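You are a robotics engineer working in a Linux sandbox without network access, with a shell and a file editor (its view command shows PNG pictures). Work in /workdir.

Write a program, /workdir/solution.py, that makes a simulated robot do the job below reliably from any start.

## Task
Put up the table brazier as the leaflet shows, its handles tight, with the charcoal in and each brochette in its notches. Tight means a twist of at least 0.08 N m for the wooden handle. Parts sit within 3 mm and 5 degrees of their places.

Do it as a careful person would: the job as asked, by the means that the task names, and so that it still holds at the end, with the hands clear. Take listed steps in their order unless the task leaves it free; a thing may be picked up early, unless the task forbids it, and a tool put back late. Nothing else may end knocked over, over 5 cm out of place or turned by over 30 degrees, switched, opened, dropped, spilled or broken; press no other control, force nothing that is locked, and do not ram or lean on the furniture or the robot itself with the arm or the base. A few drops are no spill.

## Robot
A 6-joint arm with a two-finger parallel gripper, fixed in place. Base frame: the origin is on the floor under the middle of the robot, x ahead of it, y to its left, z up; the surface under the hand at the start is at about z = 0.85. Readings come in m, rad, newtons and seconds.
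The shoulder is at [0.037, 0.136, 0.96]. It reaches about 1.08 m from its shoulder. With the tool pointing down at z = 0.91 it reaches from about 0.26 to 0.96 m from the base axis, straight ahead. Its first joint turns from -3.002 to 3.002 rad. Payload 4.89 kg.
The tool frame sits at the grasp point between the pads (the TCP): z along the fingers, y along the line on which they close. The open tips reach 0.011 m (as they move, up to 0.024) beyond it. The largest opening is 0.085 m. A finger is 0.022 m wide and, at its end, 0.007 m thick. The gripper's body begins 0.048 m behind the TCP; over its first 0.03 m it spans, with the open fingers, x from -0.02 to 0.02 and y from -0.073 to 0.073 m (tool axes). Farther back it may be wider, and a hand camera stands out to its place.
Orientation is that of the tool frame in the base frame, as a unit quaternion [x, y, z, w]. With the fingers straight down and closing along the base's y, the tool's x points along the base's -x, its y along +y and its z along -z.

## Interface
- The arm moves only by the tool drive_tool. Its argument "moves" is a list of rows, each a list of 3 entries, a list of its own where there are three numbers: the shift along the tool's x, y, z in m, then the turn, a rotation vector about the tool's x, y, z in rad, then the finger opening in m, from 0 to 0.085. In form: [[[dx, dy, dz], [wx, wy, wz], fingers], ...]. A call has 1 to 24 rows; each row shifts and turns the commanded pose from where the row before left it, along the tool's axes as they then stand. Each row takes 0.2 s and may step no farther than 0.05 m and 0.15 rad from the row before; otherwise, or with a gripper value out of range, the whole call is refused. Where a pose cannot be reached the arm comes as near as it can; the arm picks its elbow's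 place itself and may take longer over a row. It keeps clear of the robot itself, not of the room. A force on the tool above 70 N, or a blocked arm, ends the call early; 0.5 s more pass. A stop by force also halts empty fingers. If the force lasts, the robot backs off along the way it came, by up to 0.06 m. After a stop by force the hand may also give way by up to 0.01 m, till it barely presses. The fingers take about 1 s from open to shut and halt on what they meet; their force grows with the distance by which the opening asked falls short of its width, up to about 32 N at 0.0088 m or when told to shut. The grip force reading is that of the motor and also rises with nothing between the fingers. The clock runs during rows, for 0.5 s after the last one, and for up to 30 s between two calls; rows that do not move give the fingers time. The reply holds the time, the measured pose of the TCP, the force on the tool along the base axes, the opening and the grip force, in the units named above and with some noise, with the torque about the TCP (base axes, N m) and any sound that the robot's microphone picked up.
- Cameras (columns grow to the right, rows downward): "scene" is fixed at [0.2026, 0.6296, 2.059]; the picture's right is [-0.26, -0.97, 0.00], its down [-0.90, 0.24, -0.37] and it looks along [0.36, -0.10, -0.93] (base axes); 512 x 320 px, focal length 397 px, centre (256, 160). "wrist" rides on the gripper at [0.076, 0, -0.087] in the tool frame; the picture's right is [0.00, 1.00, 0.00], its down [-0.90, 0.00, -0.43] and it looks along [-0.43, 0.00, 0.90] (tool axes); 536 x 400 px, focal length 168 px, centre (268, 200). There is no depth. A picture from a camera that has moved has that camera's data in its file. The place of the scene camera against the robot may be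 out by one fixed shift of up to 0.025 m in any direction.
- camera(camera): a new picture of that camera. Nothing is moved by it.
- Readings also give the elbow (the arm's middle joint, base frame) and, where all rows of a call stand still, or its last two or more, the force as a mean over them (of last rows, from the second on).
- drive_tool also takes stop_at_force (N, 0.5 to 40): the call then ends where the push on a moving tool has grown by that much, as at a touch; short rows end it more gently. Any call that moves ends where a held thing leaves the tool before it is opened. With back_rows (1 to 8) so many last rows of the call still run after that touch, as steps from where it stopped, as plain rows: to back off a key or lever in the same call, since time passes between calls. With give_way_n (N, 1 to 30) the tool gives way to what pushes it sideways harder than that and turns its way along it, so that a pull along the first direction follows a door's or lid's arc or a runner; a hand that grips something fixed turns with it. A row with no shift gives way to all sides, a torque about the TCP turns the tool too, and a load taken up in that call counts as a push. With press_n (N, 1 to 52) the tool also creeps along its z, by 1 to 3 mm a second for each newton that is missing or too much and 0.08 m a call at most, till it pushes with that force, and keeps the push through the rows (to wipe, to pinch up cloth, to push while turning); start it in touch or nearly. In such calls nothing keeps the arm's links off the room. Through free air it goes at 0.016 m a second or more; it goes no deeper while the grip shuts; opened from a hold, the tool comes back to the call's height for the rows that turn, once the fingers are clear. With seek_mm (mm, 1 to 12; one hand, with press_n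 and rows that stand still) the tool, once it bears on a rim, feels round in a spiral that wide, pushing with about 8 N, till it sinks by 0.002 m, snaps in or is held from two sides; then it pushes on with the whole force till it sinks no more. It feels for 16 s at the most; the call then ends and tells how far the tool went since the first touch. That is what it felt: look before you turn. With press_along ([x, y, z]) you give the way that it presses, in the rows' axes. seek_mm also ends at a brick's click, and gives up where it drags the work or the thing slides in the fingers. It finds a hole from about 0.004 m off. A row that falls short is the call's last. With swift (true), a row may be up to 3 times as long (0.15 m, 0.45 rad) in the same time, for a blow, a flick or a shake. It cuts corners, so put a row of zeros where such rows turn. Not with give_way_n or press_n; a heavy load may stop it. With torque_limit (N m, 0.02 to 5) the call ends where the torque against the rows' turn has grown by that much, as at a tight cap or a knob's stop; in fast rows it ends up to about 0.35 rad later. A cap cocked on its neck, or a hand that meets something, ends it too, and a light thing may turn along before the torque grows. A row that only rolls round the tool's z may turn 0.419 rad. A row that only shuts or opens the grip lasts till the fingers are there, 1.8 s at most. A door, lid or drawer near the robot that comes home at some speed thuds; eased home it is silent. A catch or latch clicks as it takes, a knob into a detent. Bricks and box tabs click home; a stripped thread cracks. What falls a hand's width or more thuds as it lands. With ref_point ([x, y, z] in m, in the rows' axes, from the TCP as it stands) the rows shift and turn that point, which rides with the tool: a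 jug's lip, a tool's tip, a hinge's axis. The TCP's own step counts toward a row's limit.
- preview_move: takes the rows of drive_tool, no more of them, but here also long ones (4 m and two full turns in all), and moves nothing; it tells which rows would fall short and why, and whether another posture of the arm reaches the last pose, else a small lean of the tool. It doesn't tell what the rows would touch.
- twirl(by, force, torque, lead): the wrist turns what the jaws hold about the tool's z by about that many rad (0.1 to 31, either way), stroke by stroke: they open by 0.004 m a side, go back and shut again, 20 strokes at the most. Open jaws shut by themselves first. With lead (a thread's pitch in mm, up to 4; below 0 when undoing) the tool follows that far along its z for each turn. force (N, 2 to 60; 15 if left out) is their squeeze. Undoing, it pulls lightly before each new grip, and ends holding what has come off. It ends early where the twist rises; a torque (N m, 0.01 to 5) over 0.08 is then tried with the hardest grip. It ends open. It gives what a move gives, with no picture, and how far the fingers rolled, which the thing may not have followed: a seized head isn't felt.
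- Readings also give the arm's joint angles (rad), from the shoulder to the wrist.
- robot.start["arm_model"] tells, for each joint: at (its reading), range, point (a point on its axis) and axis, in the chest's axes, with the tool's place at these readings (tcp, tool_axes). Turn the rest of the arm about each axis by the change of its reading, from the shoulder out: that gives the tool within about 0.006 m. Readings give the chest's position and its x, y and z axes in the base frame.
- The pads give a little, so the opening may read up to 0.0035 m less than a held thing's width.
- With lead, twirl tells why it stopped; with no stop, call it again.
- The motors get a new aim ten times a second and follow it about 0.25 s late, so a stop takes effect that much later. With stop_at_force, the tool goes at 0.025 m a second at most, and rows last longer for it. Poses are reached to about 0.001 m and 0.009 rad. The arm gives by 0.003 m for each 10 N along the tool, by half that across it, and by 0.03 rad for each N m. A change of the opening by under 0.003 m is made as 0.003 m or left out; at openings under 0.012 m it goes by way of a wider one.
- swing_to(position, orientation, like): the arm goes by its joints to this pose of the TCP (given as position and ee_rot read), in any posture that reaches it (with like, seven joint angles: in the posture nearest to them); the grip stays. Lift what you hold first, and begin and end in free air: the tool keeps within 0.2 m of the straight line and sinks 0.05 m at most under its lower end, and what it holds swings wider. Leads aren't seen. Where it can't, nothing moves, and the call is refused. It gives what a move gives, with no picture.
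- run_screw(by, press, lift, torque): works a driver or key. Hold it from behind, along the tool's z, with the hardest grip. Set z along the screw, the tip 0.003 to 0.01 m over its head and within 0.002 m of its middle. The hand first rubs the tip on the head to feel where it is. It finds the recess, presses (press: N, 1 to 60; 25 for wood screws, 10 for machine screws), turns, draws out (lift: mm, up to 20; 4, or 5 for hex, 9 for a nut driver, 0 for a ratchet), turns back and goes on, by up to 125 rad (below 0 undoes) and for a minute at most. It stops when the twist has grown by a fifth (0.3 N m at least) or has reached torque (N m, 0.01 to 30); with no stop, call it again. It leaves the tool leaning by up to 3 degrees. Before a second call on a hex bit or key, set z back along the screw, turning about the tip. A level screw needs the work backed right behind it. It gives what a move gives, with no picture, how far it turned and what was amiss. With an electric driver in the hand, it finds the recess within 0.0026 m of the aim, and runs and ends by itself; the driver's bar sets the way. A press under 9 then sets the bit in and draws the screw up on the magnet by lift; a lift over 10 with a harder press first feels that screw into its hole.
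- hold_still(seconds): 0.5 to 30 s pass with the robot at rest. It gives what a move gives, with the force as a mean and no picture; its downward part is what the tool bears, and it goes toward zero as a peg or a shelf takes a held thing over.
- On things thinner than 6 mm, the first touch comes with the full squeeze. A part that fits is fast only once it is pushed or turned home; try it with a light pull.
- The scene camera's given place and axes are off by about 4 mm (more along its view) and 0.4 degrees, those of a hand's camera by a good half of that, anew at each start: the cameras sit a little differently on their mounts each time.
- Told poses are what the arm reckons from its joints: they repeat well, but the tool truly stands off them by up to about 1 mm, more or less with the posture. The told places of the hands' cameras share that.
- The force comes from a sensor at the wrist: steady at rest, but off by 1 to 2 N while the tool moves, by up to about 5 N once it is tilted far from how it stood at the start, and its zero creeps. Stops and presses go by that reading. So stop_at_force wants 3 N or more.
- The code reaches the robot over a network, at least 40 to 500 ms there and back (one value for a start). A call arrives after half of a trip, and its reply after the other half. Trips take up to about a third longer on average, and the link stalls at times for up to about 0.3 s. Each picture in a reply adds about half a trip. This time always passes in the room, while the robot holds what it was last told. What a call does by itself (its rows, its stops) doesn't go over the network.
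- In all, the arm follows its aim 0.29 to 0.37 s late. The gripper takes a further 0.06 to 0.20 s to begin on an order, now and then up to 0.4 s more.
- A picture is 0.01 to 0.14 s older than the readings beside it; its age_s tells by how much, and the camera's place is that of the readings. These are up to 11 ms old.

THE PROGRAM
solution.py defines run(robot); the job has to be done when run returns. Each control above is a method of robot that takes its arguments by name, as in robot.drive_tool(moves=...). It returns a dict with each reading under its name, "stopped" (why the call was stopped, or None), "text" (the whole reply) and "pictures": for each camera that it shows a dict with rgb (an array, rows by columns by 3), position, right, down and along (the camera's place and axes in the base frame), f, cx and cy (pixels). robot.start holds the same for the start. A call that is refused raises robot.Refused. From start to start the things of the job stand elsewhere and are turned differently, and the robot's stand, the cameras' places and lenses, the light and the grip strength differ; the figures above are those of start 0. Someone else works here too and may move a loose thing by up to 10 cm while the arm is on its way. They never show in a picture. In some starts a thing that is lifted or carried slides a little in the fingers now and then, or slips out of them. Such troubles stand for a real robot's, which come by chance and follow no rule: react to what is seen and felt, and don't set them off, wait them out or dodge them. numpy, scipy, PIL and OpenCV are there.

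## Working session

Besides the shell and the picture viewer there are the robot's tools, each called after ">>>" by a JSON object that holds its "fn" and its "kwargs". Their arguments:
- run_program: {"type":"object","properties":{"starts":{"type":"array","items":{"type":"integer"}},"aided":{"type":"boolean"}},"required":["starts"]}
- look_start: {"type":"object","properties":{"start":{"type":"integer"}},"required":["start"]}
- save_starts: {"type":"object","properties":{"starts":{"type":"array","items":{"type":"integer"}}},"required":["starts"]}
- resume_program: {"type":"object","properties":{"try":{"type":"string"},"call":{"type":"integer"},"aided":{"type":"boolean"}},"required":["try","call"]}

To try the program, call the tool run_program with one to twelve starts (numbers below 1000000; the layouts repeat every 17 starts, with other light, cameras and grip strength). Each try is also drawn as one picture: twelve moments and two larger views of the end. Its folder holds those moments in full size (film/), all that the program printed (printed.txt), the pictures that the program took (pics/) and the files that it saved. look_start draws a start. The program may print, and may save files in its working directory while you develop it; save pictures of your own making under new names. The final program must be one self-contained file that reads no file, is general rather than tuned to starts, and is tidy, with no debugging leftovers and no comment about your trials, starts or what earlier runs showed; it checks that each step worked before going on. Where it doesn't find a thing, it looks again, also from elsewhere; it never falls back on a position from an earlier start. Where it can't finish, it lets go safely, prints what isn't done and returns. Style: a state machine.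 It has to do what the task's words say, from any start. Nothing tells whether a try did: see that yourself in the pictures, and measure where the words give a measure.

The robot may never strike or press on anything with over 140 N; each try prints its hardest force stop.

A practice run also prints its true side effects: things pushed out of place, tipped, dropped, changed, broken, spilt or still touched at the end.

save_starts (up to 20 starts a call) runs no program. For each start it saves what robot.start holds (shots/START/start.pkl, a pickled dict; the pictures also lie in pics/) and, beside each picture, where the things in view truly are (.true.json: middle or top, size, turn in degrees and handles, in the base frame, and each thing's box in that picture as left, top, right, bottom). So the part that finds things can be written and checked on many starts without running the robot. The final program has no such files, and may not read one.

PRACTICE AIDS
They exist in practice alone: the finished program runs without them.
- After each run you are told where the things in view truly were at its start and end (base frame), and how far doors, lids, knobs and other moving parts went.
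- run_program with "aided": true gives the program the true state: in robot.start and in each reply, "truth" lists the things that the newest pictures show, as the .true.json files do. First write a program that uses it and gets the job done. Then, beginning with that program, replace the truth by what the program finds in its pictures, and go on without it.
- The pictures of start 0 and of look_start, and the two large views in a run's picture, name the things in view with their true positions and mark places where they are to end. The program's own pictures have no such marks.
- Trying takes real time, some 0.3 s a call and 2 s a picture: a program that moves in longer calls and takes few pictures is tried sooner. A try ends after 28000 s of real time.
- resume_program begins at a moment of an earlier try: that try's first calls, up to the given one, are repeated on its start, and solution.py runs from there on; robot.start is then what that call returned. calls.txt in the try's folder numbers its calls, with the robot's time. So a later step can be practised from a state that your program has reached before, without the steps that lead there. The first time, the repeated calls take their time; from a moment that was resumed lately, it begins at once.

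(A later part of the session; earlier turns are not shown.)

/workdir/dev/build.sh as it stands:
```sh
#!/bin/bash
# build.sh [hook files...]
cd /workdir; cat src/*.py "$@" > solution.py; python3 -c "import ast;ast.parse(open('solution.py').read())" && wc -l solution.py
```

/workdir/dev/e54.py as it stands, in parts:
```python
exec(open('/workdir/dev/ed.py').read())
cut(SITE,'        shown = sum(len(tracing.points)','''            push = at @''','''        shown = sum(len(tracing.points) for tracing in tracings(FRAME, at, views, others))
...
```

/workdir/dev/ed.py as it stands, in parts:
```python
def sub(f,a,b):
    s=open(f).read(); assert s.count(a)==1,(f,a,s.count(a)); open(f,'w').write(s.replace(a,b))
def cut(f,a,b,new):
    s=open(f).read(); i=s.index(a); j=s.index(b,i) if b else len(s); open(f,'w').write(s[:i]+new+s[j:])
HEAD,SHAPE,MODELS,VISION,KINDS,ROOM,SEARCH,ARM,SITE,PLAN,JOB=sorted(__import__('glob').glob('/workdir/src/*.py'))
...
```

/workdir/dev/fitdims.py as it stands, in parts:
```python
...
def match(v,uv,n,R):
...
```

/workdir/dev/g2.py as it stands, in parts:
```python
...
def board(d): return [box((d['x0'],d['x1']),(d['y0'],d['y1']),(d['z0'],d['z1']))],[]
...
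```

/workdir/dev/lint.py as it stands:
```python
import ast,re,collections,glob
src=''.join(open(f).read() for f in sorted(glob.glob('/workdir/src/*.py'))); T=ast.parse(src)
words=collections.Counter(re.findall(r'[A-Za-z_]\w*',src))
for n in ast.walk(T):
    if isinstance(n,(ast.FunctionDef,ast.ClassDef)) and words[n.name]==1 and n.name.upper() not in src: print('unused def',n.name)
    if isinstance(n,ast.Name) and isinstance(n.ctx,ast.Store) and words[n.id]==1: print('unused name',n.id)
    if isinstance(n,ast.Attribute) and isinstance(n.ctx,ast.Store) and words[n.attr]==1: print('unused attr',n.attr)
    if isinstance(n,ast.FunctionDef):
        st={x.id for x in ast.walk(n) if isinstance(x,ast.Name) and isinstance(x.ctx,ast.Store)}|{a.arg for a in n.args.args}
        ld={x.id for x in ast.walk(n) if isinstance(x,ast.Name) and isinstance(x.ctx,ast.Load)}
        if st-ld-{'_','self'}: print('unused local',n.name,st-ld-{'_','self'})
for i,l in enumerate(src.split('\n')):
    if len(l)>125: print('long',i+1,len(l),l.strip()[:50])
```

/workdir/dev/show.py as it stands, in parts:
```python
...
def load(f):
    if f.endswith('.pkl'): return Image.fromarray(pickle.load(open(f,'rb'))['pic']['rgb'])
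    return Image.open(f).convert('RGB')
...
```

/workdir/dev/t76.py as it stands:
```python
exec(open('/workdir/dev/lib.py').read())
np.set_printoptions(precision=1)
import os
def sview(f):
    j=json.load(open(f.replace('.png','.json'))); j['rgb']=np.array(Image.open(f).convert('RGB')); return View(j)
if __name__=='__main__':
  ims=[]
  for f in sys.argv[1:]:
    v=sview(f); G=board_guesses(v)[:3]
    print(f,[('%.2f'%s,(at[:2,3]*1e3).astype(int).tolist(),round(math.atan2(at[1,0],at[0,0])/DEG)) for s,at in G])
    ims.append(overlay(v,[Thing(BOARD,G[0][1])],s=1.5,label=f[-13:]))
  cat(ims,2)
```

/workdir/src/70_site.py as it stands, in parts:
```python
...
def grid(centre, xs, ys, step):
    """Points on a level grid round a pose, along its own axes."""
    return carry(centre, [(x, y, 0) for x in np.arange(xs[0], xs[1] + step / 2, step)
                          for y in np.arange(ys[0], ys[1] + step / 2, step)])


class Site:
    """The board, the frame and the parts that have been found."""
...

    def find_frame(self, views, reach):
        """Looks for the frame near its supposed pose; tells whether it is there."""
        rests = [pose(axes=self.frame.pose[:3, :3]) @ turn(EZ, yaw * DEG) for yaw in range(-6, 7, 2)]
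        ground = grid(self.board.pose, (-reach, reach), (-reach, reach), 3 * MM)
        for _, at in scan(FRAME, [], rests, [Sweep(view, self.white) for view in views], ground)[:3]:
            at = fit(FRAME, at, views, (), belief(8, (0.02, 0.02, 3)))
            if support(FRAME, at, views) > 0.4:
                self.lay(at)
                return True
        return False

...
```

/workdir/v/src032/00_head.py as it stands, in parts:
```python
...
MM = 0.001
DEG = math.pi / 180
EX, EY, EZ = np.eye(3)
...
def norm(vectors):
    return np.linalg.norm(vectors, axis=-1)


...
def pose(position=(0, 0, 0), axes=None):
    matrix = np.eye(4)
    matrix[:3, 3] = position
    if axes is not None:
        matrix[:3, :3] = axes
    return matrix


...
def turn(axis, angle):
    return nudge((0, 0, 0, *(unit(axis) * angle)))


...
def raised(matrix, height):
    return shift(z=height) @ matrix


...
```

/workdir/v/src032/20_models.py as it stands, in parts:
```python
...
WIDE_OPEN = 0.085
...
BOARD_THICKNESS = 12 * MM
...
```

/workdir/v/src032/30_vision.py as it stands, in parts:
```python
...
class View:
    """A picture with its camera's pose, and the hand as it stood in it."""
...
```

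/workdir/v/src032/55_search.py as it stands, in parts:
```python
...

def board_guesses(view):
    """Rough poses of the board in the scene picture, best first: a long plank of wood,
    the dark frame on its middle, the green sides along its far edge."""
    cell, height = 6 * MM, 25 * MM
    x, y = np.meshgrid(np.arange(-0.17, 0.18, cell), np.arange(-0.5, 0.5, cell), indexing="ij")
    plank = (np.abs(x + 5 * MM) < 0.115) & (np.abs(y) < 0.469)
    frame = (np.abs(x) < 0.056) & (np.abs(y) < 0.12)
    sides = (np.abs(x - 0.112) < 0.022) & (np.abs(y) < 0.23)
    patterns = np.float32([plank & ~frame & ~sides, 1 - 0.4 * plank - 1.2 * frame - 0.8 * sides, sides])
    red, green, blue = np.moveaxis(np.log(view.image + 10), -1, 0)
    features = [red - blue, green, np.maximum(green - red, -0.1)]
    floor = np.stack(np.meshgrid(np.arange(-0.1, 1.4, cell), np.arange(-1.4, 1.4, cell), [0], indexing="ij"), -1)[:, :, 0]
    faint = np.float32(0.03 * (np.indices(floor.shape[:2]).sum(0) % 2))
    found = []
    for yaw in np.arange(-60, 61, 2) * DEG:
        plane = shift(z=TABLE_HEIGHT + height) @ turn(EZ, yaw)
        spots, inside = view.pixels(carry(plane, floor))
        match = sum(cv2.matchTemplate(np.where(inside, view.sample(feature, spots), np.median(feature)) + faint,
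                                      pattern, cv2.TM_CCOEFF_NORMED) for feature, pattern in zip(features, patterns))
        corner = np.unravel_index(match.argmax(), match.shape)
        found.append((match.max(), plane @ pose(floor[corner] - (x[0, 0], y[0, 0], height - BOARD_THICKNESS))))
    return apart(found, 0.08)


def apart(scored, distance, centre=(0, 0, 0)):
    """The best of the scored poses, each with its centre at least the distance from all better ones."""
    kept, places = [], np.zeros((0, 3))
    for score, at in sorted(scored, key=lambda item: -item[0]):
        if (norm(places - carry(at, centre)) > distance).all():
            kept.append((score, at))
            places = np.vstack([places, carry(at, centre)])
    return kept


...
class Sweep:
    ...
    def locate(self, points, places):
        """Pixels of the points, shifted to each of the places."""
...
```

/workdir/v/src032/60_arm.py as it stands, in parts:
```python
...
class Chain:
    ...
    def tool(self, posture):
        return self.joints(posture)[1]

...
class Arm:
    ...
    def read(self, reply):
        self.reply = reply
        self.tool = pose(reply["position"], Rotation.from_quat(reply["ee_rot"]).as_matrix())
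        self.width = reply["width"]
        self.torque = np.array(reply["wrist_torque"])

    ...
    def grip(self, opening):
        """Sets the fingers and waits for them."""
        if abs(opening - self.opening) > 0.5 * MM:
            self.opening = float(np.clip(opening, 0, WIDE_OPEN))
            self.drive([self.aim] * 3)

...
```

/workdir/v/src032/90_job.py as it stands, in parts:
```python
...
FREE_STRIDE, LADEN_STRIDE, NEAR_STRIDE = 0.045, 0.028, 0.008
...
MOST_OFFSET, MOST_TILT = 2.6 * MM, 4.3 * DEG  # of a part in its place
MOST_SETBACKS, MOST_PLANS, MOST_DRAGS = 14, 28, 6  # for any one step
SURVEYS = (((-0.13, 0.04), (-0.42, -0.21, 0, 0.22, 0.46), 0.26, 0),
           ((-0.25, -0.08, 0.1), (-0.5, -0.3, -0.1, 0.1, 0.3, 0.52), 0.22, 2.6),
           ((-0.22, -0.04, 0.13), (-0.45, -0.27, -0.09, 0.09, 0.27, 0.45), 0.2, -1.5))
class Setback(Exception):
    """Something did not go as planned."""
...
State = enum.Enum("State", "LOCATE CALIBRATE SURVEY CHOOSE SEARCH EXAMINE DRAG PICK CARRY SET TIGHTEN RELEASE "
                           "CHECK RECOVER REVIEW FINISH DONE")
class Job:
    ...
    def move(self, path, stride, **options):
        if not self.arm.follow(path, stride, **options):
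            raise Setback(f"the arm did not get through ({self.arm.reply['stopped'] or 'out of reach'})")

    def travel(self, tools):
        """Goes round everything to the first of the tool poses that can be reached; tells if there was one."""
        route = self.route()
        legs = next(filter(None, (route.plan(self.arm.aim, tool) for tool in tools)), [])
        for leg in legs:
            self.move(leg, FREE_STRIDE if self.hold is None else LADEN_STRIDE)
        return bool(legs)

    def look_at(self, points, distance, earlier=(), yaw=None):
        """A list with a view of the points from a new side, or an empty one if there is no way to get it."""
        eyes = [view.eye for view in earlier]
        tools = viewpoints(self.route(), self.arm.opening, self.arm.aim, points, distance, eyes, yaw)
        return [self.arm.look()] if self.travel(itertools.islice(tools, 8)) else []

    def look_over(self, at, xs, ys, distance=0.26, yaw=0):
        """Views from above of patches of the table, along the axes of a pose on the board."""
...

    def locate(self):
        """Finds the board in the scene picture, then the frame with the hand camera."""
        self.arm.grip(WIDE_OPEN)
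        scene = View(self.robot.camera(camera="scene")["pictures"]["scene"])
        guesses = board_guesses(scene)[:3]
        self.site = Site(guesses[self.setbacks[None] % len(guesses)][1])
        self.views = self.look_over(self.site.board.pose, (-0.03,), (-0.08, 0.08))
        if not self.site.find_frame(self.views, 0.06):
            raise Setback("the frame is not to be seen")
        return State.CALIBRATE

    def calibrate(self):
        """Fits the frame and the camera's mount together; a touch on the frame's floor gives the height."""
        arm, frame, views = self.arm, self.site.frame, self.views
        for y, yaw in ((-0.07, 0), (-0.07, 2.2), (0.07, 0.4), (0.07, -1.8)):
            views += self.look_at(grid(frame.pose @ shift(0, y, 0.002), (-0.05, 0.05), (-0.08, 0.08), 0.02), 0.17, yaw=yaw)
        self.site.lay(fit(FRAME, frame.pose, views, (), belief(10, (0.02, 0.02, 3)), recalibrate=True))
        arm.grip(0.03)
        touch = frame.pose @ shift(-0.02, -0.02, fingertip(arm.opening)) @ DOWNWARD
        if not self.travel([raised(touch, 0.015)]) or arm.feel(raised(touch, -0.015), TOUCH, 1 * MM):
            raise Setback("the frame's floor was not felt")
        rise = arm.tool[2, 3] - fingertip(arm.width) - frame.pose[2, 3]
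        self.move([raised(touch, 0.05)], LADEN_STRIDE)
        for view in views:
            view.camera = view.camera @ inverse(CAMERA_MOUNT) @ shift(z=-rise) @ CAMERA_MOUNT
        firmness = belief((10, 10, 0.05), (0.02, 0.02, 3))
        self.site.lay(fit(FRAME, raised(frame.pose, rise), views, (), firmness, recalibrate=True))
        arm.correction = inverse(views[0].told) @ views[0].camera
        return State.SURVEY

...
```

```bash
cd /workdir && cat > dev/t77.py <<'E'
exec(open('/workdir/dev/lib.py').read())
import glob,os
np.set_printoptions(precision=2,suppress=True,linewidth=170)
S=sorted(int(x) for x in os.listdir('shots'))
for s in S:
    st=pickle.load(open(f'shots/{s}/start.pkl','rb'))
    v=View(st['pictures']['scene'])
    tr=json.load(open(f'shots/{s}/pics/000_scene.true.json'))
    tr=tr if isinstance(tr,list) else tr.get('things',tr)
    fr=[t for t in tr if 'frame' in t['name']]
    c=np.array(fr[0].get('centre',fr[0].get('middle'))) if fr else None
    G=board_guesses(v)[:3]
    print(s,s%17,'tcp',np.array(st['position']),'cam',v.eye,'true',None if c is None else c[:2],'| %.2f'%G[0][0],None if c is None else ((G[0][1][:2,3]-c[:2])*1e3).astype(int),round(math.atan2(G[0][1][1,0],G[0][1][0,0])/DEG),'2nd %.2f'%G[1][0])
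E
python3 dev/t77.py
```

```text
0 0 tcp [0.4  0.19 1.21] cam [0.2  0.63 2.06] true [0.64 0.36] | 1.61 [9 0] 2 2nd 0.85
1 1 tcp [0.55 0.09 1.21] cam [0.22 0.57 2.07] true [0.64 0.36] | 1.75 [ 4 -4] 0 2nd 0.96
2 2 tcp [0.33 0.21 1.23] cam [0.25 0.3  2.05] true [0.69 0.41] | 1.78 [-3  5] 0 2nd 0.64
3 3 tcp [0.27 0.42 1.14] cam [0.06 1.52 1.89] true [0.74 0.36] | 1.48 [ 30 -28] 0 2nd 0.91
4 4 tcp [0.46 0.15 1.19] cam [0.32 0.57 2.05] true [0.79 0.36] | 1.71 [10 -4] 0 2nd 0.83
5 5 tcp [ 0.54 -0.14  1.22] cam [0.29 0.48 2.07] true [0.69 0.32] | 1.76 [8 9] 0 2nd 0.94
6 6 tcp [0.29 0.44 1.23] cam [-0.1  -0.73  1.84] true [0.59 0.32] | 1.74 [ 6 -8] 0 2nd 0.75
7 7 tcp [0.44 0.19 1.17] cam [0.1  1.17 1.72] true [0.69 0.36] | 1.43 [ 8 -4] 0 2nd 1.04
8 8 tcp [0.48 0.19 1.18] cam [0.04 0.64 2.05] true [0.59 0.47] | 1.77 [12 -2] 0 2nd 0.85
9 9 tcp [0.35 0.48 1.15] cam [0.36 0.68 2.07] true [0.74 0.36] | 1.67 [0 1] 0 2nd 1.11
10 10 tcp [ 0.54 -0.15  1.13] cam [0.22 0.3  2.06] true [0.69 0.36] | 1.86 [  2 -10] 0 2nd 0.66
11 11 tcp [0.37 0.38 1.14] cam [0.29 1.18 1.79] true [0.59 0.32] | 1.32 [6 9] 0 2nd 1.02
12 12 tcp [0.41 0.26 1.16] cam [0.27 0.42 2.08] true [0.69 0.36] | 1.55 [  8 -16] 2 2nd 1.09
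13 13 tcp [ 0.54 -0.16  1.2 ] cam [0.04 1.01 1.81] true [0.74 0.36] | 1.62 [ 36 -16] 0 2nd 1.00
14 14 tcp [ 0.51 -0.16  1.16] cam [0.12 0.69 2.05] true [0.59 0.32] | 1.70 [ 6 -8] 0 2nd 0.85
15 15 tcp [0.48 0.13 1.23] cam [0.23 0.49 2.08] true [0.64 0.41] | 1.75 [-7  5] 0 2nd 0.77
16 16 tcp [ 0.53 -0.19  1.16] cam [0.33 0.52 2.11] true [0.74 0.36] | 1.71 [0 1] 0 2nd 0.72
82 14 tcp [0.49 0.31 1.13] cam [0.22 0.67 2.08] true [0.59 0.32] | 1.06 [  10 -101] 2 2nd 0.74
1000 14 tcp [0.33 0.43 1.17] cam [0.19 0.76 2.04] true [0.59 0.32] | 1.11 [14 10] 4 2nd 0.85
1001 15 tcp [ 0.56 -0.03  1.14] cam [0.13 1.05 1.91] true [0.64 0.41] | 1.61 [ 22 -18] 0 2nd 0.84
1002 16 tcp [0.22 0.45 1.16] cam [0.25 0.39 2.1 ] true [0.74 0.36] | 1.83 [-5 13] 0 2nd 0.72
1003 0 tcp [0.49 0.28 1.14] cam [0.2  0.69 2.05] true [0.64 0.36] | 1.42 [ 4 49] 0 2nd 0.80
1004 1 tcp [0.44 0.18 1.22] cam [-0.16  1.16  2.08] true [0.64 0.36] | 1.77 [ 10 -16] 0 2nd 0.79
1005 2 tcp [ 0.56 -0.    1.13] cam [0.17 0.4  2.04] true [0.69 0.41] | 1.80 [2 0] 0 2nd 0.76
1006 3 tcp [0.62 0.03 1.16] cam [0.33 0.79 2.04] true [0.74 0.36] | 1.62 [12  7] 0 2nd 0.92
1007 4 tcp [ 0.55 -0.09  1.14] cam [0.22 1.08 1.8 ] true [0.79 0.36] | 1.66 [ 16 -16] 0 2nd 0.96
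1008 5 tcp [ 0.56 -0.07  1.14] cam [0.29 0.65 2.05] true [0.69 0.32] | 1.71 [ 2 -8] 0 2nd 0.91
1009 6 tcp [ 0.56 -0.06  1.2 ] cam [0.11 0.2  2.1 ] true [0.59 0.32] | 1.61 [0 3] 0 2nd 0.69
1010 7 tcp [0.57 0.08 1.15] cam [0.01 1.   1.81] true [0.69 0.36] | 1.67 [26 -4] 0 2nd 0.71
1011 8 tcp [0.28 0.38 1.22] cam [0.11 1.34 2.2 ] true [0.59 0.47] | 1.44 [12  3] 0 2nd 0.89
1012 9 tcp [ 0.53 -0.26  1.16] cam [0.32 0.62 2.12] true [0.74 0.36] | 1.67 [12  7] 0 2nd 0.70
1013 10 tcp [ 0.54 -0.13  1.21] cam [0.29 0.68 2.06] true [0.69 0.36] | 1.68 [-3  7] 0 2nd 0.85
1014 11 tcp [0.22 0.42 1.19] cam [0.17 0.53 2.08] true [0.59 0.32] | 1.64 [12 -2] 0 2nd 0.74
1015 12 tcp [ 0.51 -0.1   1.17] cam [0.3  0.61 2.08] true [0.69 0.36] | 1.56 [-3  1] 0 2nd 0.80
1016 13 tcp [ 0.52 -0.21  1.14] cam [0.29 0.29 2.13] true [0.74 0.36] | 1.78 [6 7] 0 2nd 0.69
1017 14 tcp [0.36 0.31 1.19] cam [0.17 0.48 2.09] true [0.59 0.32] | 1.05 [1 5] 2 2nd 0.82
1018 15 tcp [0.47 0.3  1.22] cam [0.25 0.78 2.06] true [0.64 0.41] | 1.47 [10  0] 0 2nd 0.97
1019 16 tcp [0.24 0.36 1.2 ] cam [0.24 0.64 2.08] true [0.74 0.36] | 1.77 [18  1] 0 2nd 1.06
1020 0 tcp [0.4  0.34 1.21] cam [-0.02  1.36  2.02] true [0.64 0.36] | 1.55 [ 16 -22] 0 2nd 1.03
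1021 1 tcp [ 0.62 -0.06  1.15] cam [0.17 0.44 2.06] true [0.64 0.36] | 1.83 [-1  1] 0 2nd 0.73
1022 2 tcp [ 0.57 -0.15  1.13] cam [0.13 0.47 2.08] true [0.69 0.41] | 1.85 [17  6] 2 2nd 0.69
1023 3 tcp [0.32 0.33 1.2 ] cam [0.33 0.65 2.07] true [0.74 0.36] | 1.72 [-11 -16] 0 2nd 1.05
1024 4 tcp [0.58 0.1  1.16] cam [0.32 0.65 2.04] true [0.79 0.36] | 1.74 [4 1] 0 2nd 0.71
1025 5 tcp [0.52 0.21 1.14] cam [0.27 1.26 1.62] true [0.69 0.32] | 1.39 [ 14 -14] 0 2nd 0.98
1026 6 tcp [0.41 0.29 1.22] cam [0.25 1.26 1.68] true [0.59 0.32] | 1.25 [12 -8] 0 2nd 0.90
1027 7 tcp [0.43 0.27 1.13] cam [0.17 1.65 1.74] true [0.69 0.36] | 1.28 [31  2] 2 2nd 0.98
1028 8 tcp [0.34 0.33 1.22] cam [-0.05  1.06  1.87] true [0.59 0.47] | 1.65 [24 -8] 0 2nd 0.84
1029 9 tcp [ 0.5  -0.13  1.23] cam [0.22 0.48 2.04] true [0.74 0.36] | 1.81 [-5 -4] 0 2nd 0.69
1030 10 tcp [0.36 0.44 1.18] cam [0.29 0.5  2.07] true [0.69 0.36] | 1.70 [ 7 -4] 2 2nd 0.81
1031 11 tcp [0.25 0.41 1.18] cam [0.22 0.67 2.06] true [0.59 0.32] | 1.65 [7 0] 2 2nd 0.85
1032 12 tcp [0.57 0.05 1.15] cam [0.02 1.14 1.69] true [0.69 0.36] | 1.50 [ 20 -28] 0 2nd 1.01
1033 13 tcp [0.47 0.14 1.17] cam [0.31 0.79 2.03] true [0.74 0.36] | 1.73 [-5  1] 0 2nd 0.68
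1034 14 tcp [ 0.56 -0.03  1.2 ] cam [0.07 0.5  2.06] true [0.59 0.32] | 1.78 [ 6 -2] 0 2nd 0.87
1035 15 tcp [0.51 0.16 1.16] cam [0.22 0.8  2.05] true [0.64 0.41] | 1.63 [ 4 -6] 0 2nd 0.75
1036 16 tcp [ 0.52 -0.01  1.2 ] cam [-0.02  1.47  1.8 ] true [0.74 0.36] | 1.45 [12 13] 0 2nd 0.98
1037 0 tcp [ 0.56 -0.07  1.19] cam [0.23 0.64 2.07] true [0.64 0.36] | 1.63 [-1  1] 0 2nd 0.84
1038 1 tcp [ 0.52 -0.16  1.21] cam [0.09 0.46 2.06] true [0.64 0.36] | 1.87 [10  1] 0 2nd 0.75
1039 2 tcp [0.39 0.27 1.21] cam [0.31 0.64 2.08] true [0.69 0.41] | 1.69 [8 0] 0 2nd 0.69
1040 3 tcp [ 0.51 -0.24  1.23] cam [ 0.04 -0.22  1.83] true [0.74 0.36] | 1.79 [12 13] 0 2nd 0.82
1041 4 tcp [0.36 0.27 1.19] cam [0.26 0.29 2.04] true [0.79 0.36] | 1.81 [4 7] 0 2nd 0.82
1042 5 tcp [ 0.53 -0.19  1.13] cam [0.2  0.37 2.06] true [0.69 0.32] | 1.83 [ 8 -2] 0 2nd 0.73
1043 6 tcp [ 0.5  -0.15  1.21] cam [0.05 0.29 2.08] true [0.59 0.32] | 1.81 [ 6 -2] 0 2nd 0.71
1044 7 tcp [ 0.5  -0.    1.17] cam [0.44 1.38 1.61] true [0.69 0.36] | 1.16 [  8 -28] 0 2nd 1.00
1045 8 tcp [0.56 0.   1.22] cam [0.18 0.56 2.09] true [0.59 0.47] | 1.70 [6 3] 0 2nd 0.83
1046 9 tcp [ 0.53 -0.19  1.17] cam [0.19 1.34 2.08] true [0.74 0.36] | 1.48 [6 1] 0 2nd 0.90
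1047 10 tcp [ 0.52 -0.18  1.13] cam [0.33 1.15 1.84] true [0.69 0.36] | 1.42 [ 14 -10] 0 2nd 0.87
1048 11 tcp [ 0.58 -0.2   1.15] cam [0.1  0.32 2.08] true [0.59 0.32] | 1.75 [12  9] 0 2nd 0.90
1049 12 tcp [0.54 0.13 1.15] cam [0.29 0.6  2.08] true [0.69 0.36] | 1.72 [-3 13] 0 2nd 0.68
1050 13 tcp [0.34 0.35 1.17] cam [0.26 0.54 2.07] true [0.74 0.36] | 1.79 [  6 -10] 0 2nd 0.83
1051 14 tcp [0.39 0.29 1.17] cam [0.21 0.7  2.07] true [0.59 0.32] | 1.15 [11 48] 2 2nd 0.66
1052 15 tcp [0.4  0.34 1.18] cam [0.3  1.13 1.91] true [0.64 0.41] | 1.54 [ -1 -18] 0 2nd 1.13
1053 16 tcp [ 0.5  -0.25  1.22] cam [0.33 0.7  2.09] true [0.74 0.36] | 1.61 [ 0 -4] 0 2nd 0.74
1054 0 tcp [ 0.53 -0.18  1.13] cam [-0.08  1.32  2.04] true [0.64 0.36] | 1.80 [ 16 -34] 0 2nd 0.90
1055 1 tcp [0.39 0.4  1.19] cam [0.25 0.57 2.08] true [0.64 0.36] | 1.21 [  4 -12] 2 2nd 0.93
1056 2 tcp [0.37 0.44 1.16] cam [0.31 0.8  2.05] true [0.69 0.41] | 1.60 [8 0] 0 2nd 0.84
1057 3 tcp [0.44 0.34 1.16] cam [0.33 0.7  2.07] true [0.74 0.36] | 1.64 [0 1] 0 2nd 0.77
1058 4 tcp [0.52 0.2  1.13] cam [0.39 0.47 2.08] true [0.79 0.36] | 1.55 [15 -6] 2 2nd 0.85
```

```bash
cd /workdir && python3 dev/t76.py shots/1044/pics/000_scene.png shots/1026/pics/000_scene.png shots/1017/pics/000_scene.png shots/1027/pics/000_scene.png
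```

```text
shots/1044/pics/000_scene.png [('1.16', [700, 336], 0), ('1.00', [1058, -727], 10), ('0.76', [184, 684], 26)]
shots/1026/pics/000_scene.png [('1.25', [604, 306], 0), ('0.90', [958, -714], 10), ('0.69', [960, -634], 18)]
shots/1017/pics/000_scene.png [('1.05', [593, 320], 2), ('0.82', [131, 211], 10), ('0.68', [73, 150], 36)]
shots/1027/pics/000_scene.png [('1.28', [723, 367], 2), ('0.98', [1106, -651], 14), ('0.77', [1084, -563], 20)]
```

View /workdir/v/o.png

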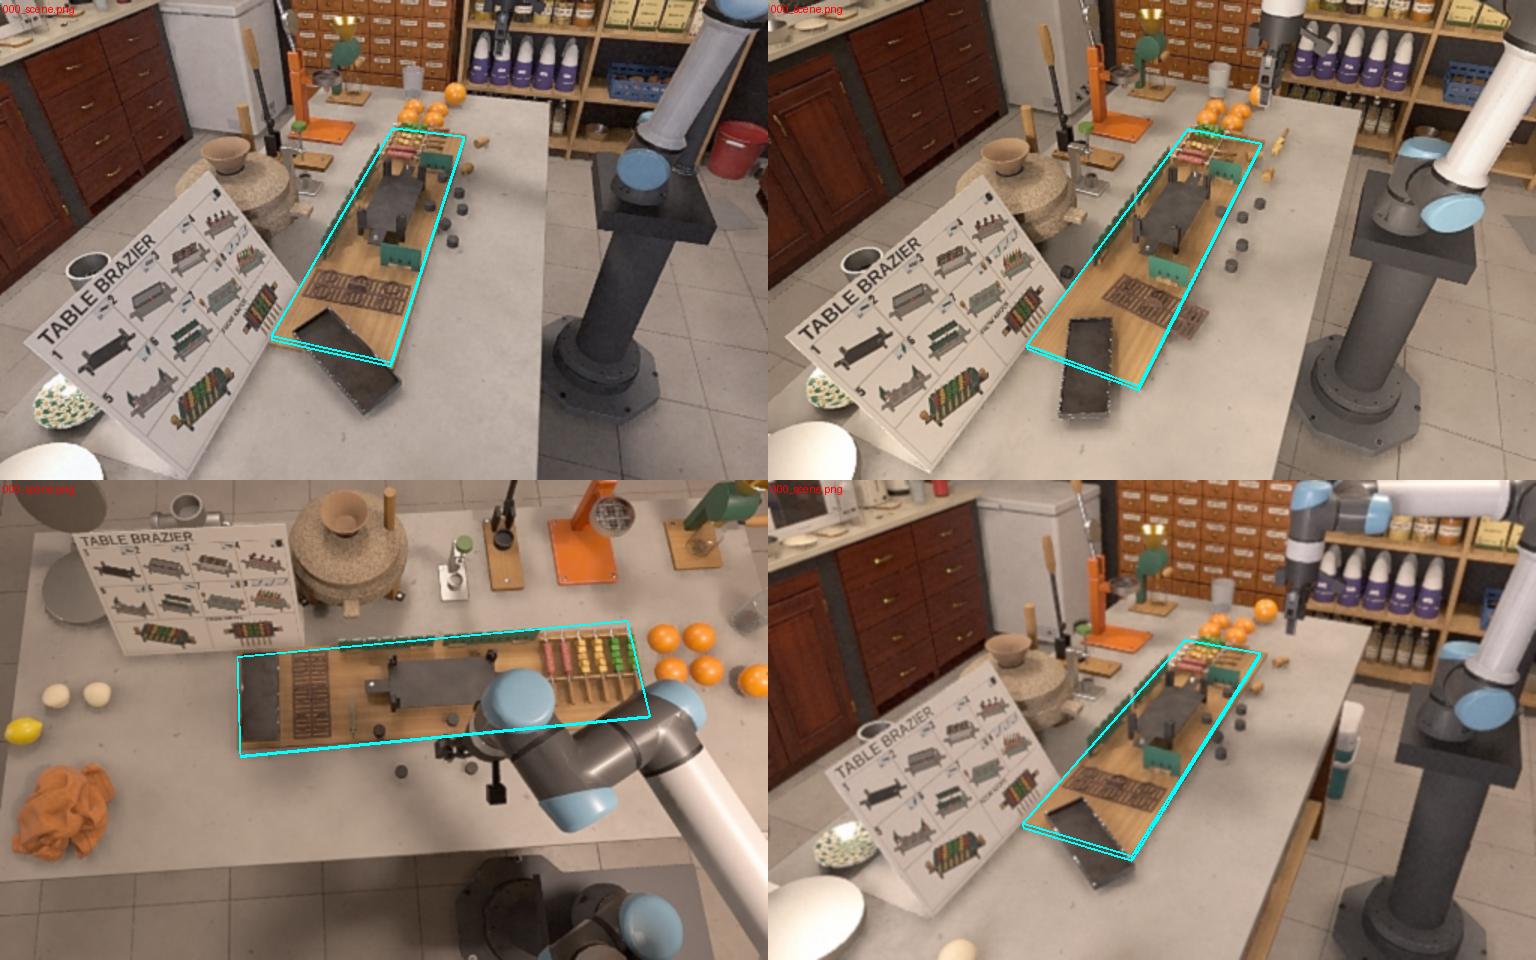

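```bash
cd /workdir && cat > /tmp/e.py <<'E'
exec(open('/workdir/dev/ed.py').read())
sub(SEARCH,'''def board_guesses(view):
    """Rough poses of the board in the scene picture, best first: a long plank of wood,
    the dark frame on its middle, the green sides along its far edge."""''','''def board_guess(view):
    """The best match of the board in the scene picture, as its score and a rough pose: a long plank of wood
    within the arm's reach, the dark frame on its middle, the green sides along its far edge."""''')
sub(SEARCH,'''        corner = np.unravel_index(match.argmax(), match.shape)
        found.append((match.max(), plane @ pose(floor[corner] - (x[0, 0], y[0, 0], height - BOARD_THICKNESS))))
    return apart(found, 0.08)
''','''        centres = floor[:match.shape[0], :match.shape[1]] - (x[0, 0], y[0, 0], height - BOARD_THICKNESS)
        match *= np.abs(norm(centres) - 0.72) < 0.28
        best = np.unravel_index(match.argmax(), match.shape)
        found.append((match[best] - 0.3 * abs(yaw), plane @ pose(centres[best])))
    return max(found, key=lambda item: item[0])
''')
sub(SEARCH,'def apart(scored, distance, centre=(0, 0, 0)):','def apart(scored, distance, centre):')
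cut(JOB,'    def locate(self):','    def calibrate(self):','''    def locate(self):
        """Finds the board in the scene picture; while the match is weak, swings the arm aside and looks again."""
        arm, guesses = self.arm, []
        arm.grip(WIDE_OPEN)
        if self.site and not self.travel([self.home]):
            raise Setback("there is no way up from the table")
        for bearing in (None, *ASIDE):
            if bearing is not None:
                self.move(arm.chain.arc(raised(self.home, 0.04), arm.aim, bearing), FREE_STRIDE)
            guesses.append(board_guess(View(self.robot.camera(camera="scene")["pictures"]["scene"])))
            if guesses[-1][0] > CLEAR_MATCH and not self.site:
                break
        score, at = max(guesses, key=lambda item: item[0])
        if score < LEAST_MATCH:
            raise Setback("the board is not to be seen")
        self.site = Site(at)
        return State.APPROACH

    def approach(self):
        """Finds the frame with the hand camera, each time from elsewhere."""
        distance, yaw = SURVEYS[self.setbacks[None] % len(SURVEYS)][2:]
        self.views = self.look_over(self.site.board.pose, (-0.03,), (-0.1, 0, 0.1), max(distance, 0.26), yaw)
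        if not self.site.find_frame(self.views):
            raise Setback("the frame is not to be seen")
        return State.CALIBRATE

''')
E
cat dev/ed.py; sed -n 1,200p src/30_vision.py | head -150
```

```text
def sub(f,a,b):
    s=open(f).read(); assert s.count(a)==1,(f,a,s.count(a)); open(f,'w').write(s.replace(a,b))
def cut(f,a,b,new):
    s=open(f).read(); i=s.index(a); j=s.index(b,i) if b else len(s); open(f,'w').write(s[:i]+new+s[j:])
HEAD,SHAPE,MODELS,VISION,KINDS,ROOM,SEARCH,ARM,SITE,PLAN,JOB=sorted(__import__('glob').glob('/workdir/src/*.py'))
HOOK='/workdir/dev/hook.py'


# ---------------------------------------------------------------- pictures and edge fits

class View:
    """A picture with its camera's pose, and the hand as it stood in it."""

    def __init__(self, picture, correction=HOME, gripper=None):
        axes = Rotation.from_matrix(np.array([picture[k] for k in ("right", "down", "along")]).T).as_matrix()
        self.told = pose(picture["position"], axes)
        self.camera = self.told @ correction
        self.gripper = gripper
        self.focal = picture["f"]
        self.centre = np.array([picture["cx"], picture["cy"]]) - 0.5
        self.image = cv2.GaussianBlur(np.asarray(picture["rgb"], np.float32), (0, 0), 0.6)
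        self.size = np.array(self.image.shape[1::-1])
        self.grain, crisp = np.percentile(norm(self.image[:, 1:] - self.image[:, :-1]), (40, 99))
        self.plain = np.clip(0.22 * crisp, 7, 12) + 2 * self.grain

    @property
    def eye(self):
        return self.camera[:3, 3]

    def pixels(self, points):
        """Where points of the base frame show, and which of them lie in the picture."""
        local = carry(inverse(self.camera), points)
        spots = local[..., :2] / np.maximum(local[..., 2:], 1e-6) * self.focal + self.centre
        return spots, ((spots > 3) & (spots < self.size - 4)).all(-1)

    def sample(self, image, spots, method=cv2.INTER_LINEAR):
        return cv2.remap(image, spots.astype(np.float32), None, method, borderMode=cv2.BORDER_REPLICATE)

    def sees(self, points, others=()):
        """Which points lie in the picture, hidden neither by the hand nor by the other things."""
        free = self.pixels(points)[1]
        blockers = [(thing, 0.3 * MM) for thing in others] + [(self.gripper, 0.8 * MM)] * bool(self.gripper)
        for thing, margin in blockers:
            if free.any():
                free[free] = ~thing.hides(self.eye, points[free], margin)
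        return free

    def strength(self, contrast):
        """A contrast across an edge on a scale from 0 (grain) to 1 (a plain edge for this picture)."""
        return np.clip((contrast - self.grain) / self.plain, 0, 1)

    def nearest_edges(self, spots, normals, reach):
        """How far along each normal the likeliest edge lies, in pixels, and how strong it is."""
        steps = np.arange(-reach - 1, reach + 1.01, 0.5)
        lines = spots[:, None] + steps[:, None] * normals[:, None]
        aside = normals[:, None, ::-1] * (-1, 1)
        profile = sum(self.sample(self.image, lines + k * aside, cv2.INTER_CUBIC) for k in (-1, 0, 1)) / 3
        slope = norm(profile[:, 2:] - profile[:, :-2])
        before, here, after = slope[:, :-2], slope[:, 1:-1], slope[:, 2:]
        merit = np.sqrt(here) * (here >= before) * (here >= after) * np.exp(-(steps[2:-2] / reach) ** 2)
        best = np.arange(len(spots)), merit.argmax(1)
        bend = np.minimum(before[best] - 2 * here[best] + after[best], -1e-6)
        offsets = steps[2:-2][best[1]] + np.clip(0.25 * (before[best] - after[best]) / bend, -0.5, 0.5)
        return offsets, self.strength(here[best]) * (merit[best] > 0)


class Tracing:
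    """The edges of a shape that show in one view, to be laid over the picture."""

    def __init__(self, shape, at, view, others):
        self.view = view
        points, ways, outline = shape.shown(carry(inverse(at), view.eye))
        free = view.sees(carry(at, points), others)
        self.points, self.ways, self.outline = points[free], ways[free], outline[free]
        self.share = free.mean() if len(free) else 0.0

    def compare(self, at, reach):
        """Offsets to the picture's edges, their weights, and how the offsets change with the points."""
        view = self.view
        relative = inverse(view.camera) @ at
        local = carry(relative, self.points)
        depth = np.maximum(local[:, 2:], 0.01)
        ways = self.ways @ relative[:3, :3].T
        along = (ways[:, :2] - local[:, :2] * ways[:, 2:] / depth) * view.focal / depth
        normals = unit(along)[:, ::-1] * (-1, 1)
        offsets, strengths = view.nearest_edges(local[:, :2] / depth * view.focal + view.centre, normals, reach)
        lengths = np.minimum(norm(along) * 2 * MM, 2.5)
        pull = np.c_[normals, -(normals * local[:, :2]).sum(1) / depth[:, 0]] * view.focal / depth
        return offsets, strengths, lengths, pull, local, relative

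    def support(self, at):
        """How much of the traced edges the picture bears out, and how long they are in pixels."""
        offsets, strengths, lengths = self.compare(at, 2)[:3]
        weights = lengths * np.where(self.outline, 1, 0.3)
        return weights @ (strengths * np.exp(-(offsets / 1.1) ** 2)) / weights.sum(), weights.sum()


def tracings(shape, at, views, others):
    traced = [Tracing(shape, at, view, others) for view in views]
    return [tracing for tracing in traced if len(tracing.points) >= 8]


def support(shape, at, views, others=()):
    """The share of a shape's edges that the views bear out."""
    results = np.array([tracing.support(at) for tracing in tracings(shape, at, views, others)]).reshape(-1, 2)
    return results[:, 0] @ results[:, 1] / (results[:, 1].sum() + 10)


def belief(shifts, turns, about=HOME):
    """How firmly a pose is held to its prior, from standard deviations in millimetres and degrees
    along the axes of a pivot, which is given in the pose's own axes."""
    axes = about[:3, :3].T
    at_pivot = np.block([[axes, axes @ np.cross(np.eye(3), about[:3, 3]).T], [np.zeros((3, 3)), axes]])
    scaled = at_pivot / np.r_[np.broadcast_to(shifts, 3) * MM, np.broadcast_to(turns, 3) * DEG][:, None]
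    return scaled.T @ scaled


def fit(shape, start, views, others, firmness, reaches=(5, 3, 2, 1.5), prior=None, recalibrate=False):
    """The pose near the start that lays the shape's edges on those of the views.

    With recalibrate, the camera's place on its mount is fitted too and the views are corrected.
    """
    at, prior = start, start if prior is None else prior
    stiffness = block_diag(firmness, belief(4, 0.5) if recalibrate else belief(1e-3, 1e-4))
    for reach in reaches:
        traced = tracings(shape, at, views, others)
        for _ in range(3 if traced else 0):
            remount = between(views[0].told, views[0].camera) * recalibrate
            matrix, vector = stiffness, -stiffness @ np.r_[between(prior, at), remount]
            for tracing in traced:
                offsets, strengths, lengths, pull, local, relative = tracing.compare(at, reach)
                own = pull @ relative[:3, :3]
                rows = np.c_[own, np.cross(tracing.points, own), -pull, -np.cross(local, pull)]
                weights = strengths * lengths * np.where(tracing.outline, 0.3, 0.15) / (1 + (offsets / (0.35 * reach)) ** 2)
                matrix = matrix + rows.T @ (rows * weights[:, None])
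                vector = vector + rows.T @ (weights * offsets)
            step = np.linalg.solve(matrix, vector)
            at = at @ nudge(step[:6])
            for view in views if recalibrate else ():
                view.camera = view.camera @ nudge(step[6:])
    return at
```

```bash
cd /workdir && cat > /tmp/e.py <<'E'
exec(open('/workdir/dev/ed.py').read())
sub(SEARCH,'''def board_guesses(view):
    """Rough poses of the board in the scene picture, best first: a long plank of wood,
    the dark frame on its middle, the green sides along its far edge."""''','''def board_guess(view):
    """The best match of the board in the scene picture, as a score and a rough pose: a long plank of wood
    within the arm's reach, the dark frame on its middle, the green sides along its far edge."""''')
sub(SEARCH,'''        corner = np.unravel_index(match.argmax(), match.shape)
        found.append((match.max(), plane @ pose(floor[corner] - (x[0, 0], y[0, 0], height - BOARD_THICKNESS))))
    return apart(found, 0.08)
''','''        centres = floor[:match.shape[0], :match.shape[1]] - (x[0, 0], y[0, 0], height - BOARD_THICKNESS)
        match *= (norm(centres) > 0.44) & (norm(centres) < 1.0)
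        best = np.unravel_index(match.argmax(), match.shape)
        found.append((match[best] - 0.3 * abs(yaw), plane @ pose(centres[best])))
    return max(found, key=lambda item: item[0])
''')
sub(SEARCH,'def apart(scored, distance, centre=(0, 0, 0)):','def apart(scored, distance, centre):')
cut(JOB,'    def locate(self):','    def calibrate(self):','''    def locate(self):
        """Finds the board in the scene picture, then the frame with the hand camera, at each try from elsewhere."""
        self.arm.grip(WIDE_OPEN)
        if self.site and not self.travel([self.home]):
            raise Setback("there is no way up from the table")
        guesses = [self.overview()]
        for bearing in ASIDE:
            if guesses[-1][0] < CLEAR_MATCH or self.site:
                self.swing_aside(bearing)
                guesses.append(self.overview())
        score, board = max(guesses, key=lambda guess: guess[0])
        if score < LEAST_MATCH:
            raise Setback("the board is not to be seen")
        self.site = Site(board)
        self.views = self.look_over(board, (-0.03,), (-0.1, 0, 0.1), yaw=SURVEYS[self.setbacks[None] % len(SURVEYS)][3])
        if not self.site.find_frame(self.views):
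            raise Setback("the frame is not to be seen")
        return State.CALIBRATE

''')
sub(JOB,'''    def look_at(self, points''','''    def swing_aside(self, bearing):
        """Swings the arm round its foot to a bearing, a little higher than it started."""
        first, now = (math.atan2(tool[1, 3], tool[0, 3]) for tool in (self.home, self.arm.aim))
        self.move([turn(EZ, angle - first) @ raised(self.home, 0.05) for angle in np.linspace(now, bearing, 12)], FREE_STRIDE)

    def overview(self):
        return board_guess(View(self.robot.camera(camera="scene")["pictures"]["scene"]))

    def look_at(self, points''')
sub(JOB,'''MOST_SETBACKS, MOST_PLANS''','''LEAST_MATCH, CLEAR_MATCH = 0.9, 1.5  # of the board in the scene picture
ASIDE = (-15 * DEG, 60 * DEG)  # bearings at which the arm may be out of the scene camera's way
MOST_SETBACKS, MOST_PLANS''')
sub(SITE,'def find_frame(self, views, reach):','def find_frame(self, views):')
sub(SITE,'grid(self.board.pose, (-reach, reach), (-reach, reach), 3 * MM)','grid(self.board.pose, (-0.075, 0.075), (-0.15, 0.15), 3 * MM)')
E
python3 /tmp/e.py && sed -i 's/G=board_guesses(v)\[:3\]/G=[board_guess(v)]*2/' dev/t77.py dev/t76.py && python3 dev/t77.py | awk '{print $1, $(NF-7), $(NF-6), $(NF-5), $(NF-4), $(NF-3),$(NF-2)}' | paste - - - - ; grep -n "find_frame" dev/*.py; grep -n "apart(" src/*.py
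```

```text
0 0.36] | 1.60 [9 0] 2	1 | 1.75 [ 4 -4] 0	2 0.41] | 1.78 [-3 5] 0	3 | 1.48 [ 30 -28] 0
4 0.36] | 1.71 [10 -4] 0	5 0.32] | 1.76 [8 9] 0	6 | 1.74 [ 6 -8] 0	7 | 1.43 [ 8 -4] 0
8 0.47] | 1.77 [12 -2] 0	9 0.36] | 1.67 [0 1] 0	10 | 1.86 [ 2 -10] 0	11 0.32] | 1.32 [6 9] 0
12 | 1.54 [ 8 -16] 2	13 | 1.62 [ 36 -16] 0	14 | 1.70 [ 6 -8] 0	15 0.41] | 1.75 [-7 5] 0
16 0.36] | 1.71 [0 1] 0	82 | 1.05 [ 10 -101] 2	1000 0.32] | 1.10 [12 12] 2	1001 | 1.61 [ 22 -18] 0
1002 0.36] | 1.83 [-5 13] 0	1003 | 1.42 [ 4 49] 0	1004 | 1.77 [ 10 -16] 0	1005 0.41] | 1.80 [2 0] 0
1006 0.36] | 1.62 [12 7] 0	1007 | 1.66 [ 16 -16] 0	1008 | 1.71 [ 2 -8] 0	1009 0.32] | 1.61 [0 3] 0
1010 0.36] | 1.67 [26 -4] 0	1011 0.47] | 1.44 [12 3] 0	1012 0.36] | 1.67 [12 7] 0	1013 0.36] | 1.68 [-3 7] 0
1014 0.32] | 1.64 [12 -2] 0	1015 0.36] | 1.56 [-3 1] 0	1016 0.36] | 1.78 [6 7] 0	1017 0.32] | 1.05 [6 9] 0
1018 0.41] | 1.47 [10 0] 0	1019 0.36] | 1.77 [18 1] 0	1020 | 1.55 [ 16 -22] 0	1021 0.36] | 1.83 [-1 1] 0
1022 0.41] | 1.84 [14 11] 0	1023 0.36] | 1.72 [-11 -16] 0	1024 0.36] | 1.74 [4 1] 0	1025 | 1.39 [ 14 -14] 0
1026 0.32] | 1.25 [12 -8] 0	1027 0.36] | 1.27 [26 7] 0	1028 0.47] | 1.65 [24 -8] 0	1029 0.36] | 1.81 [-5 -4] 0
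1030 0.36] | 1.69 [8 1] 0	1031 0.32] | 1.64 [7 0] 2	1032 | 1.50 [ 20 -28] 0	1033 0.36] | 1.73 [-5 1] 0
1034 | 1.78 [ 6 -2] 0	1035 | 1.63 [ 4 -6] 0	1036 0.36] | 1.45 [12 13] 0	1037 0.36] | 1.63 [-1 1] 0
1038 0.36] | 1.87 [10 1] 0	1039 0.41] | 1.69 [8 0] 0	1040 0.36] | 1.79 [12 13] 0	1041 0.36] | 1.81 [4 7] 0
1042 | 1.83 [ 8 -2] 0	1043 | 1.81 [ 6 -2] 0	1044 | 1.16 [ 8 -28] 0	1045 0.47] | 1.70 [6 3] 0
1046 0.36] | 1.48 [6 1] 0	1047 | 1.42 [ 14 -10] 0	1048 0.32] | 1.75 [12 9] 0	1049 0.36] | 1.72 [-3 13] 0
1050 | 1.79 [ 6 -10] 0	1051 0.32] | 1.14 [11 48] 2	1052 | 1.54 [ -1 -18] 0	1053 | 1.61 [ 0 -4] 0
1054 | 1.80 [ 16 -34] 0	1055 | 1.20 [ 4 -12] 2	1056 0.41] | 1.60 [8 0] 0	1057 0.36] | 1.64 [0 1] 0
1058 0.36] | 1.54 [15 -6] 2			
dev/e51.py:181:sub(SITE,'''    def find_frame(''','''    def track(self, views):
dev/e51.py:191:    def find_frame(''')
src/55_search.py:31:def apart(scored, distance, centre):
src/55_search.py:156:    return apart([item for item in found if item[0] > 0.08], 0.014, shape.middle)
```

```bash
cd /workdir && cat > dev/stop_cal.py <<'E'
STOP=lambda job,state: state is State.SURVEY and (print('frame',job.site.frame.pose[:3,3]*1e3,'setbacks',dict(job.setbacks)) or True)
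E
dev/build.sh dev/hook.py dev/stop_cal.py && python3 dev/lint.py
```

```text
2179 solution.py
unused def run
long 1711 126 self.move([turn(EZ, angle - first) @ raised(self.h
```

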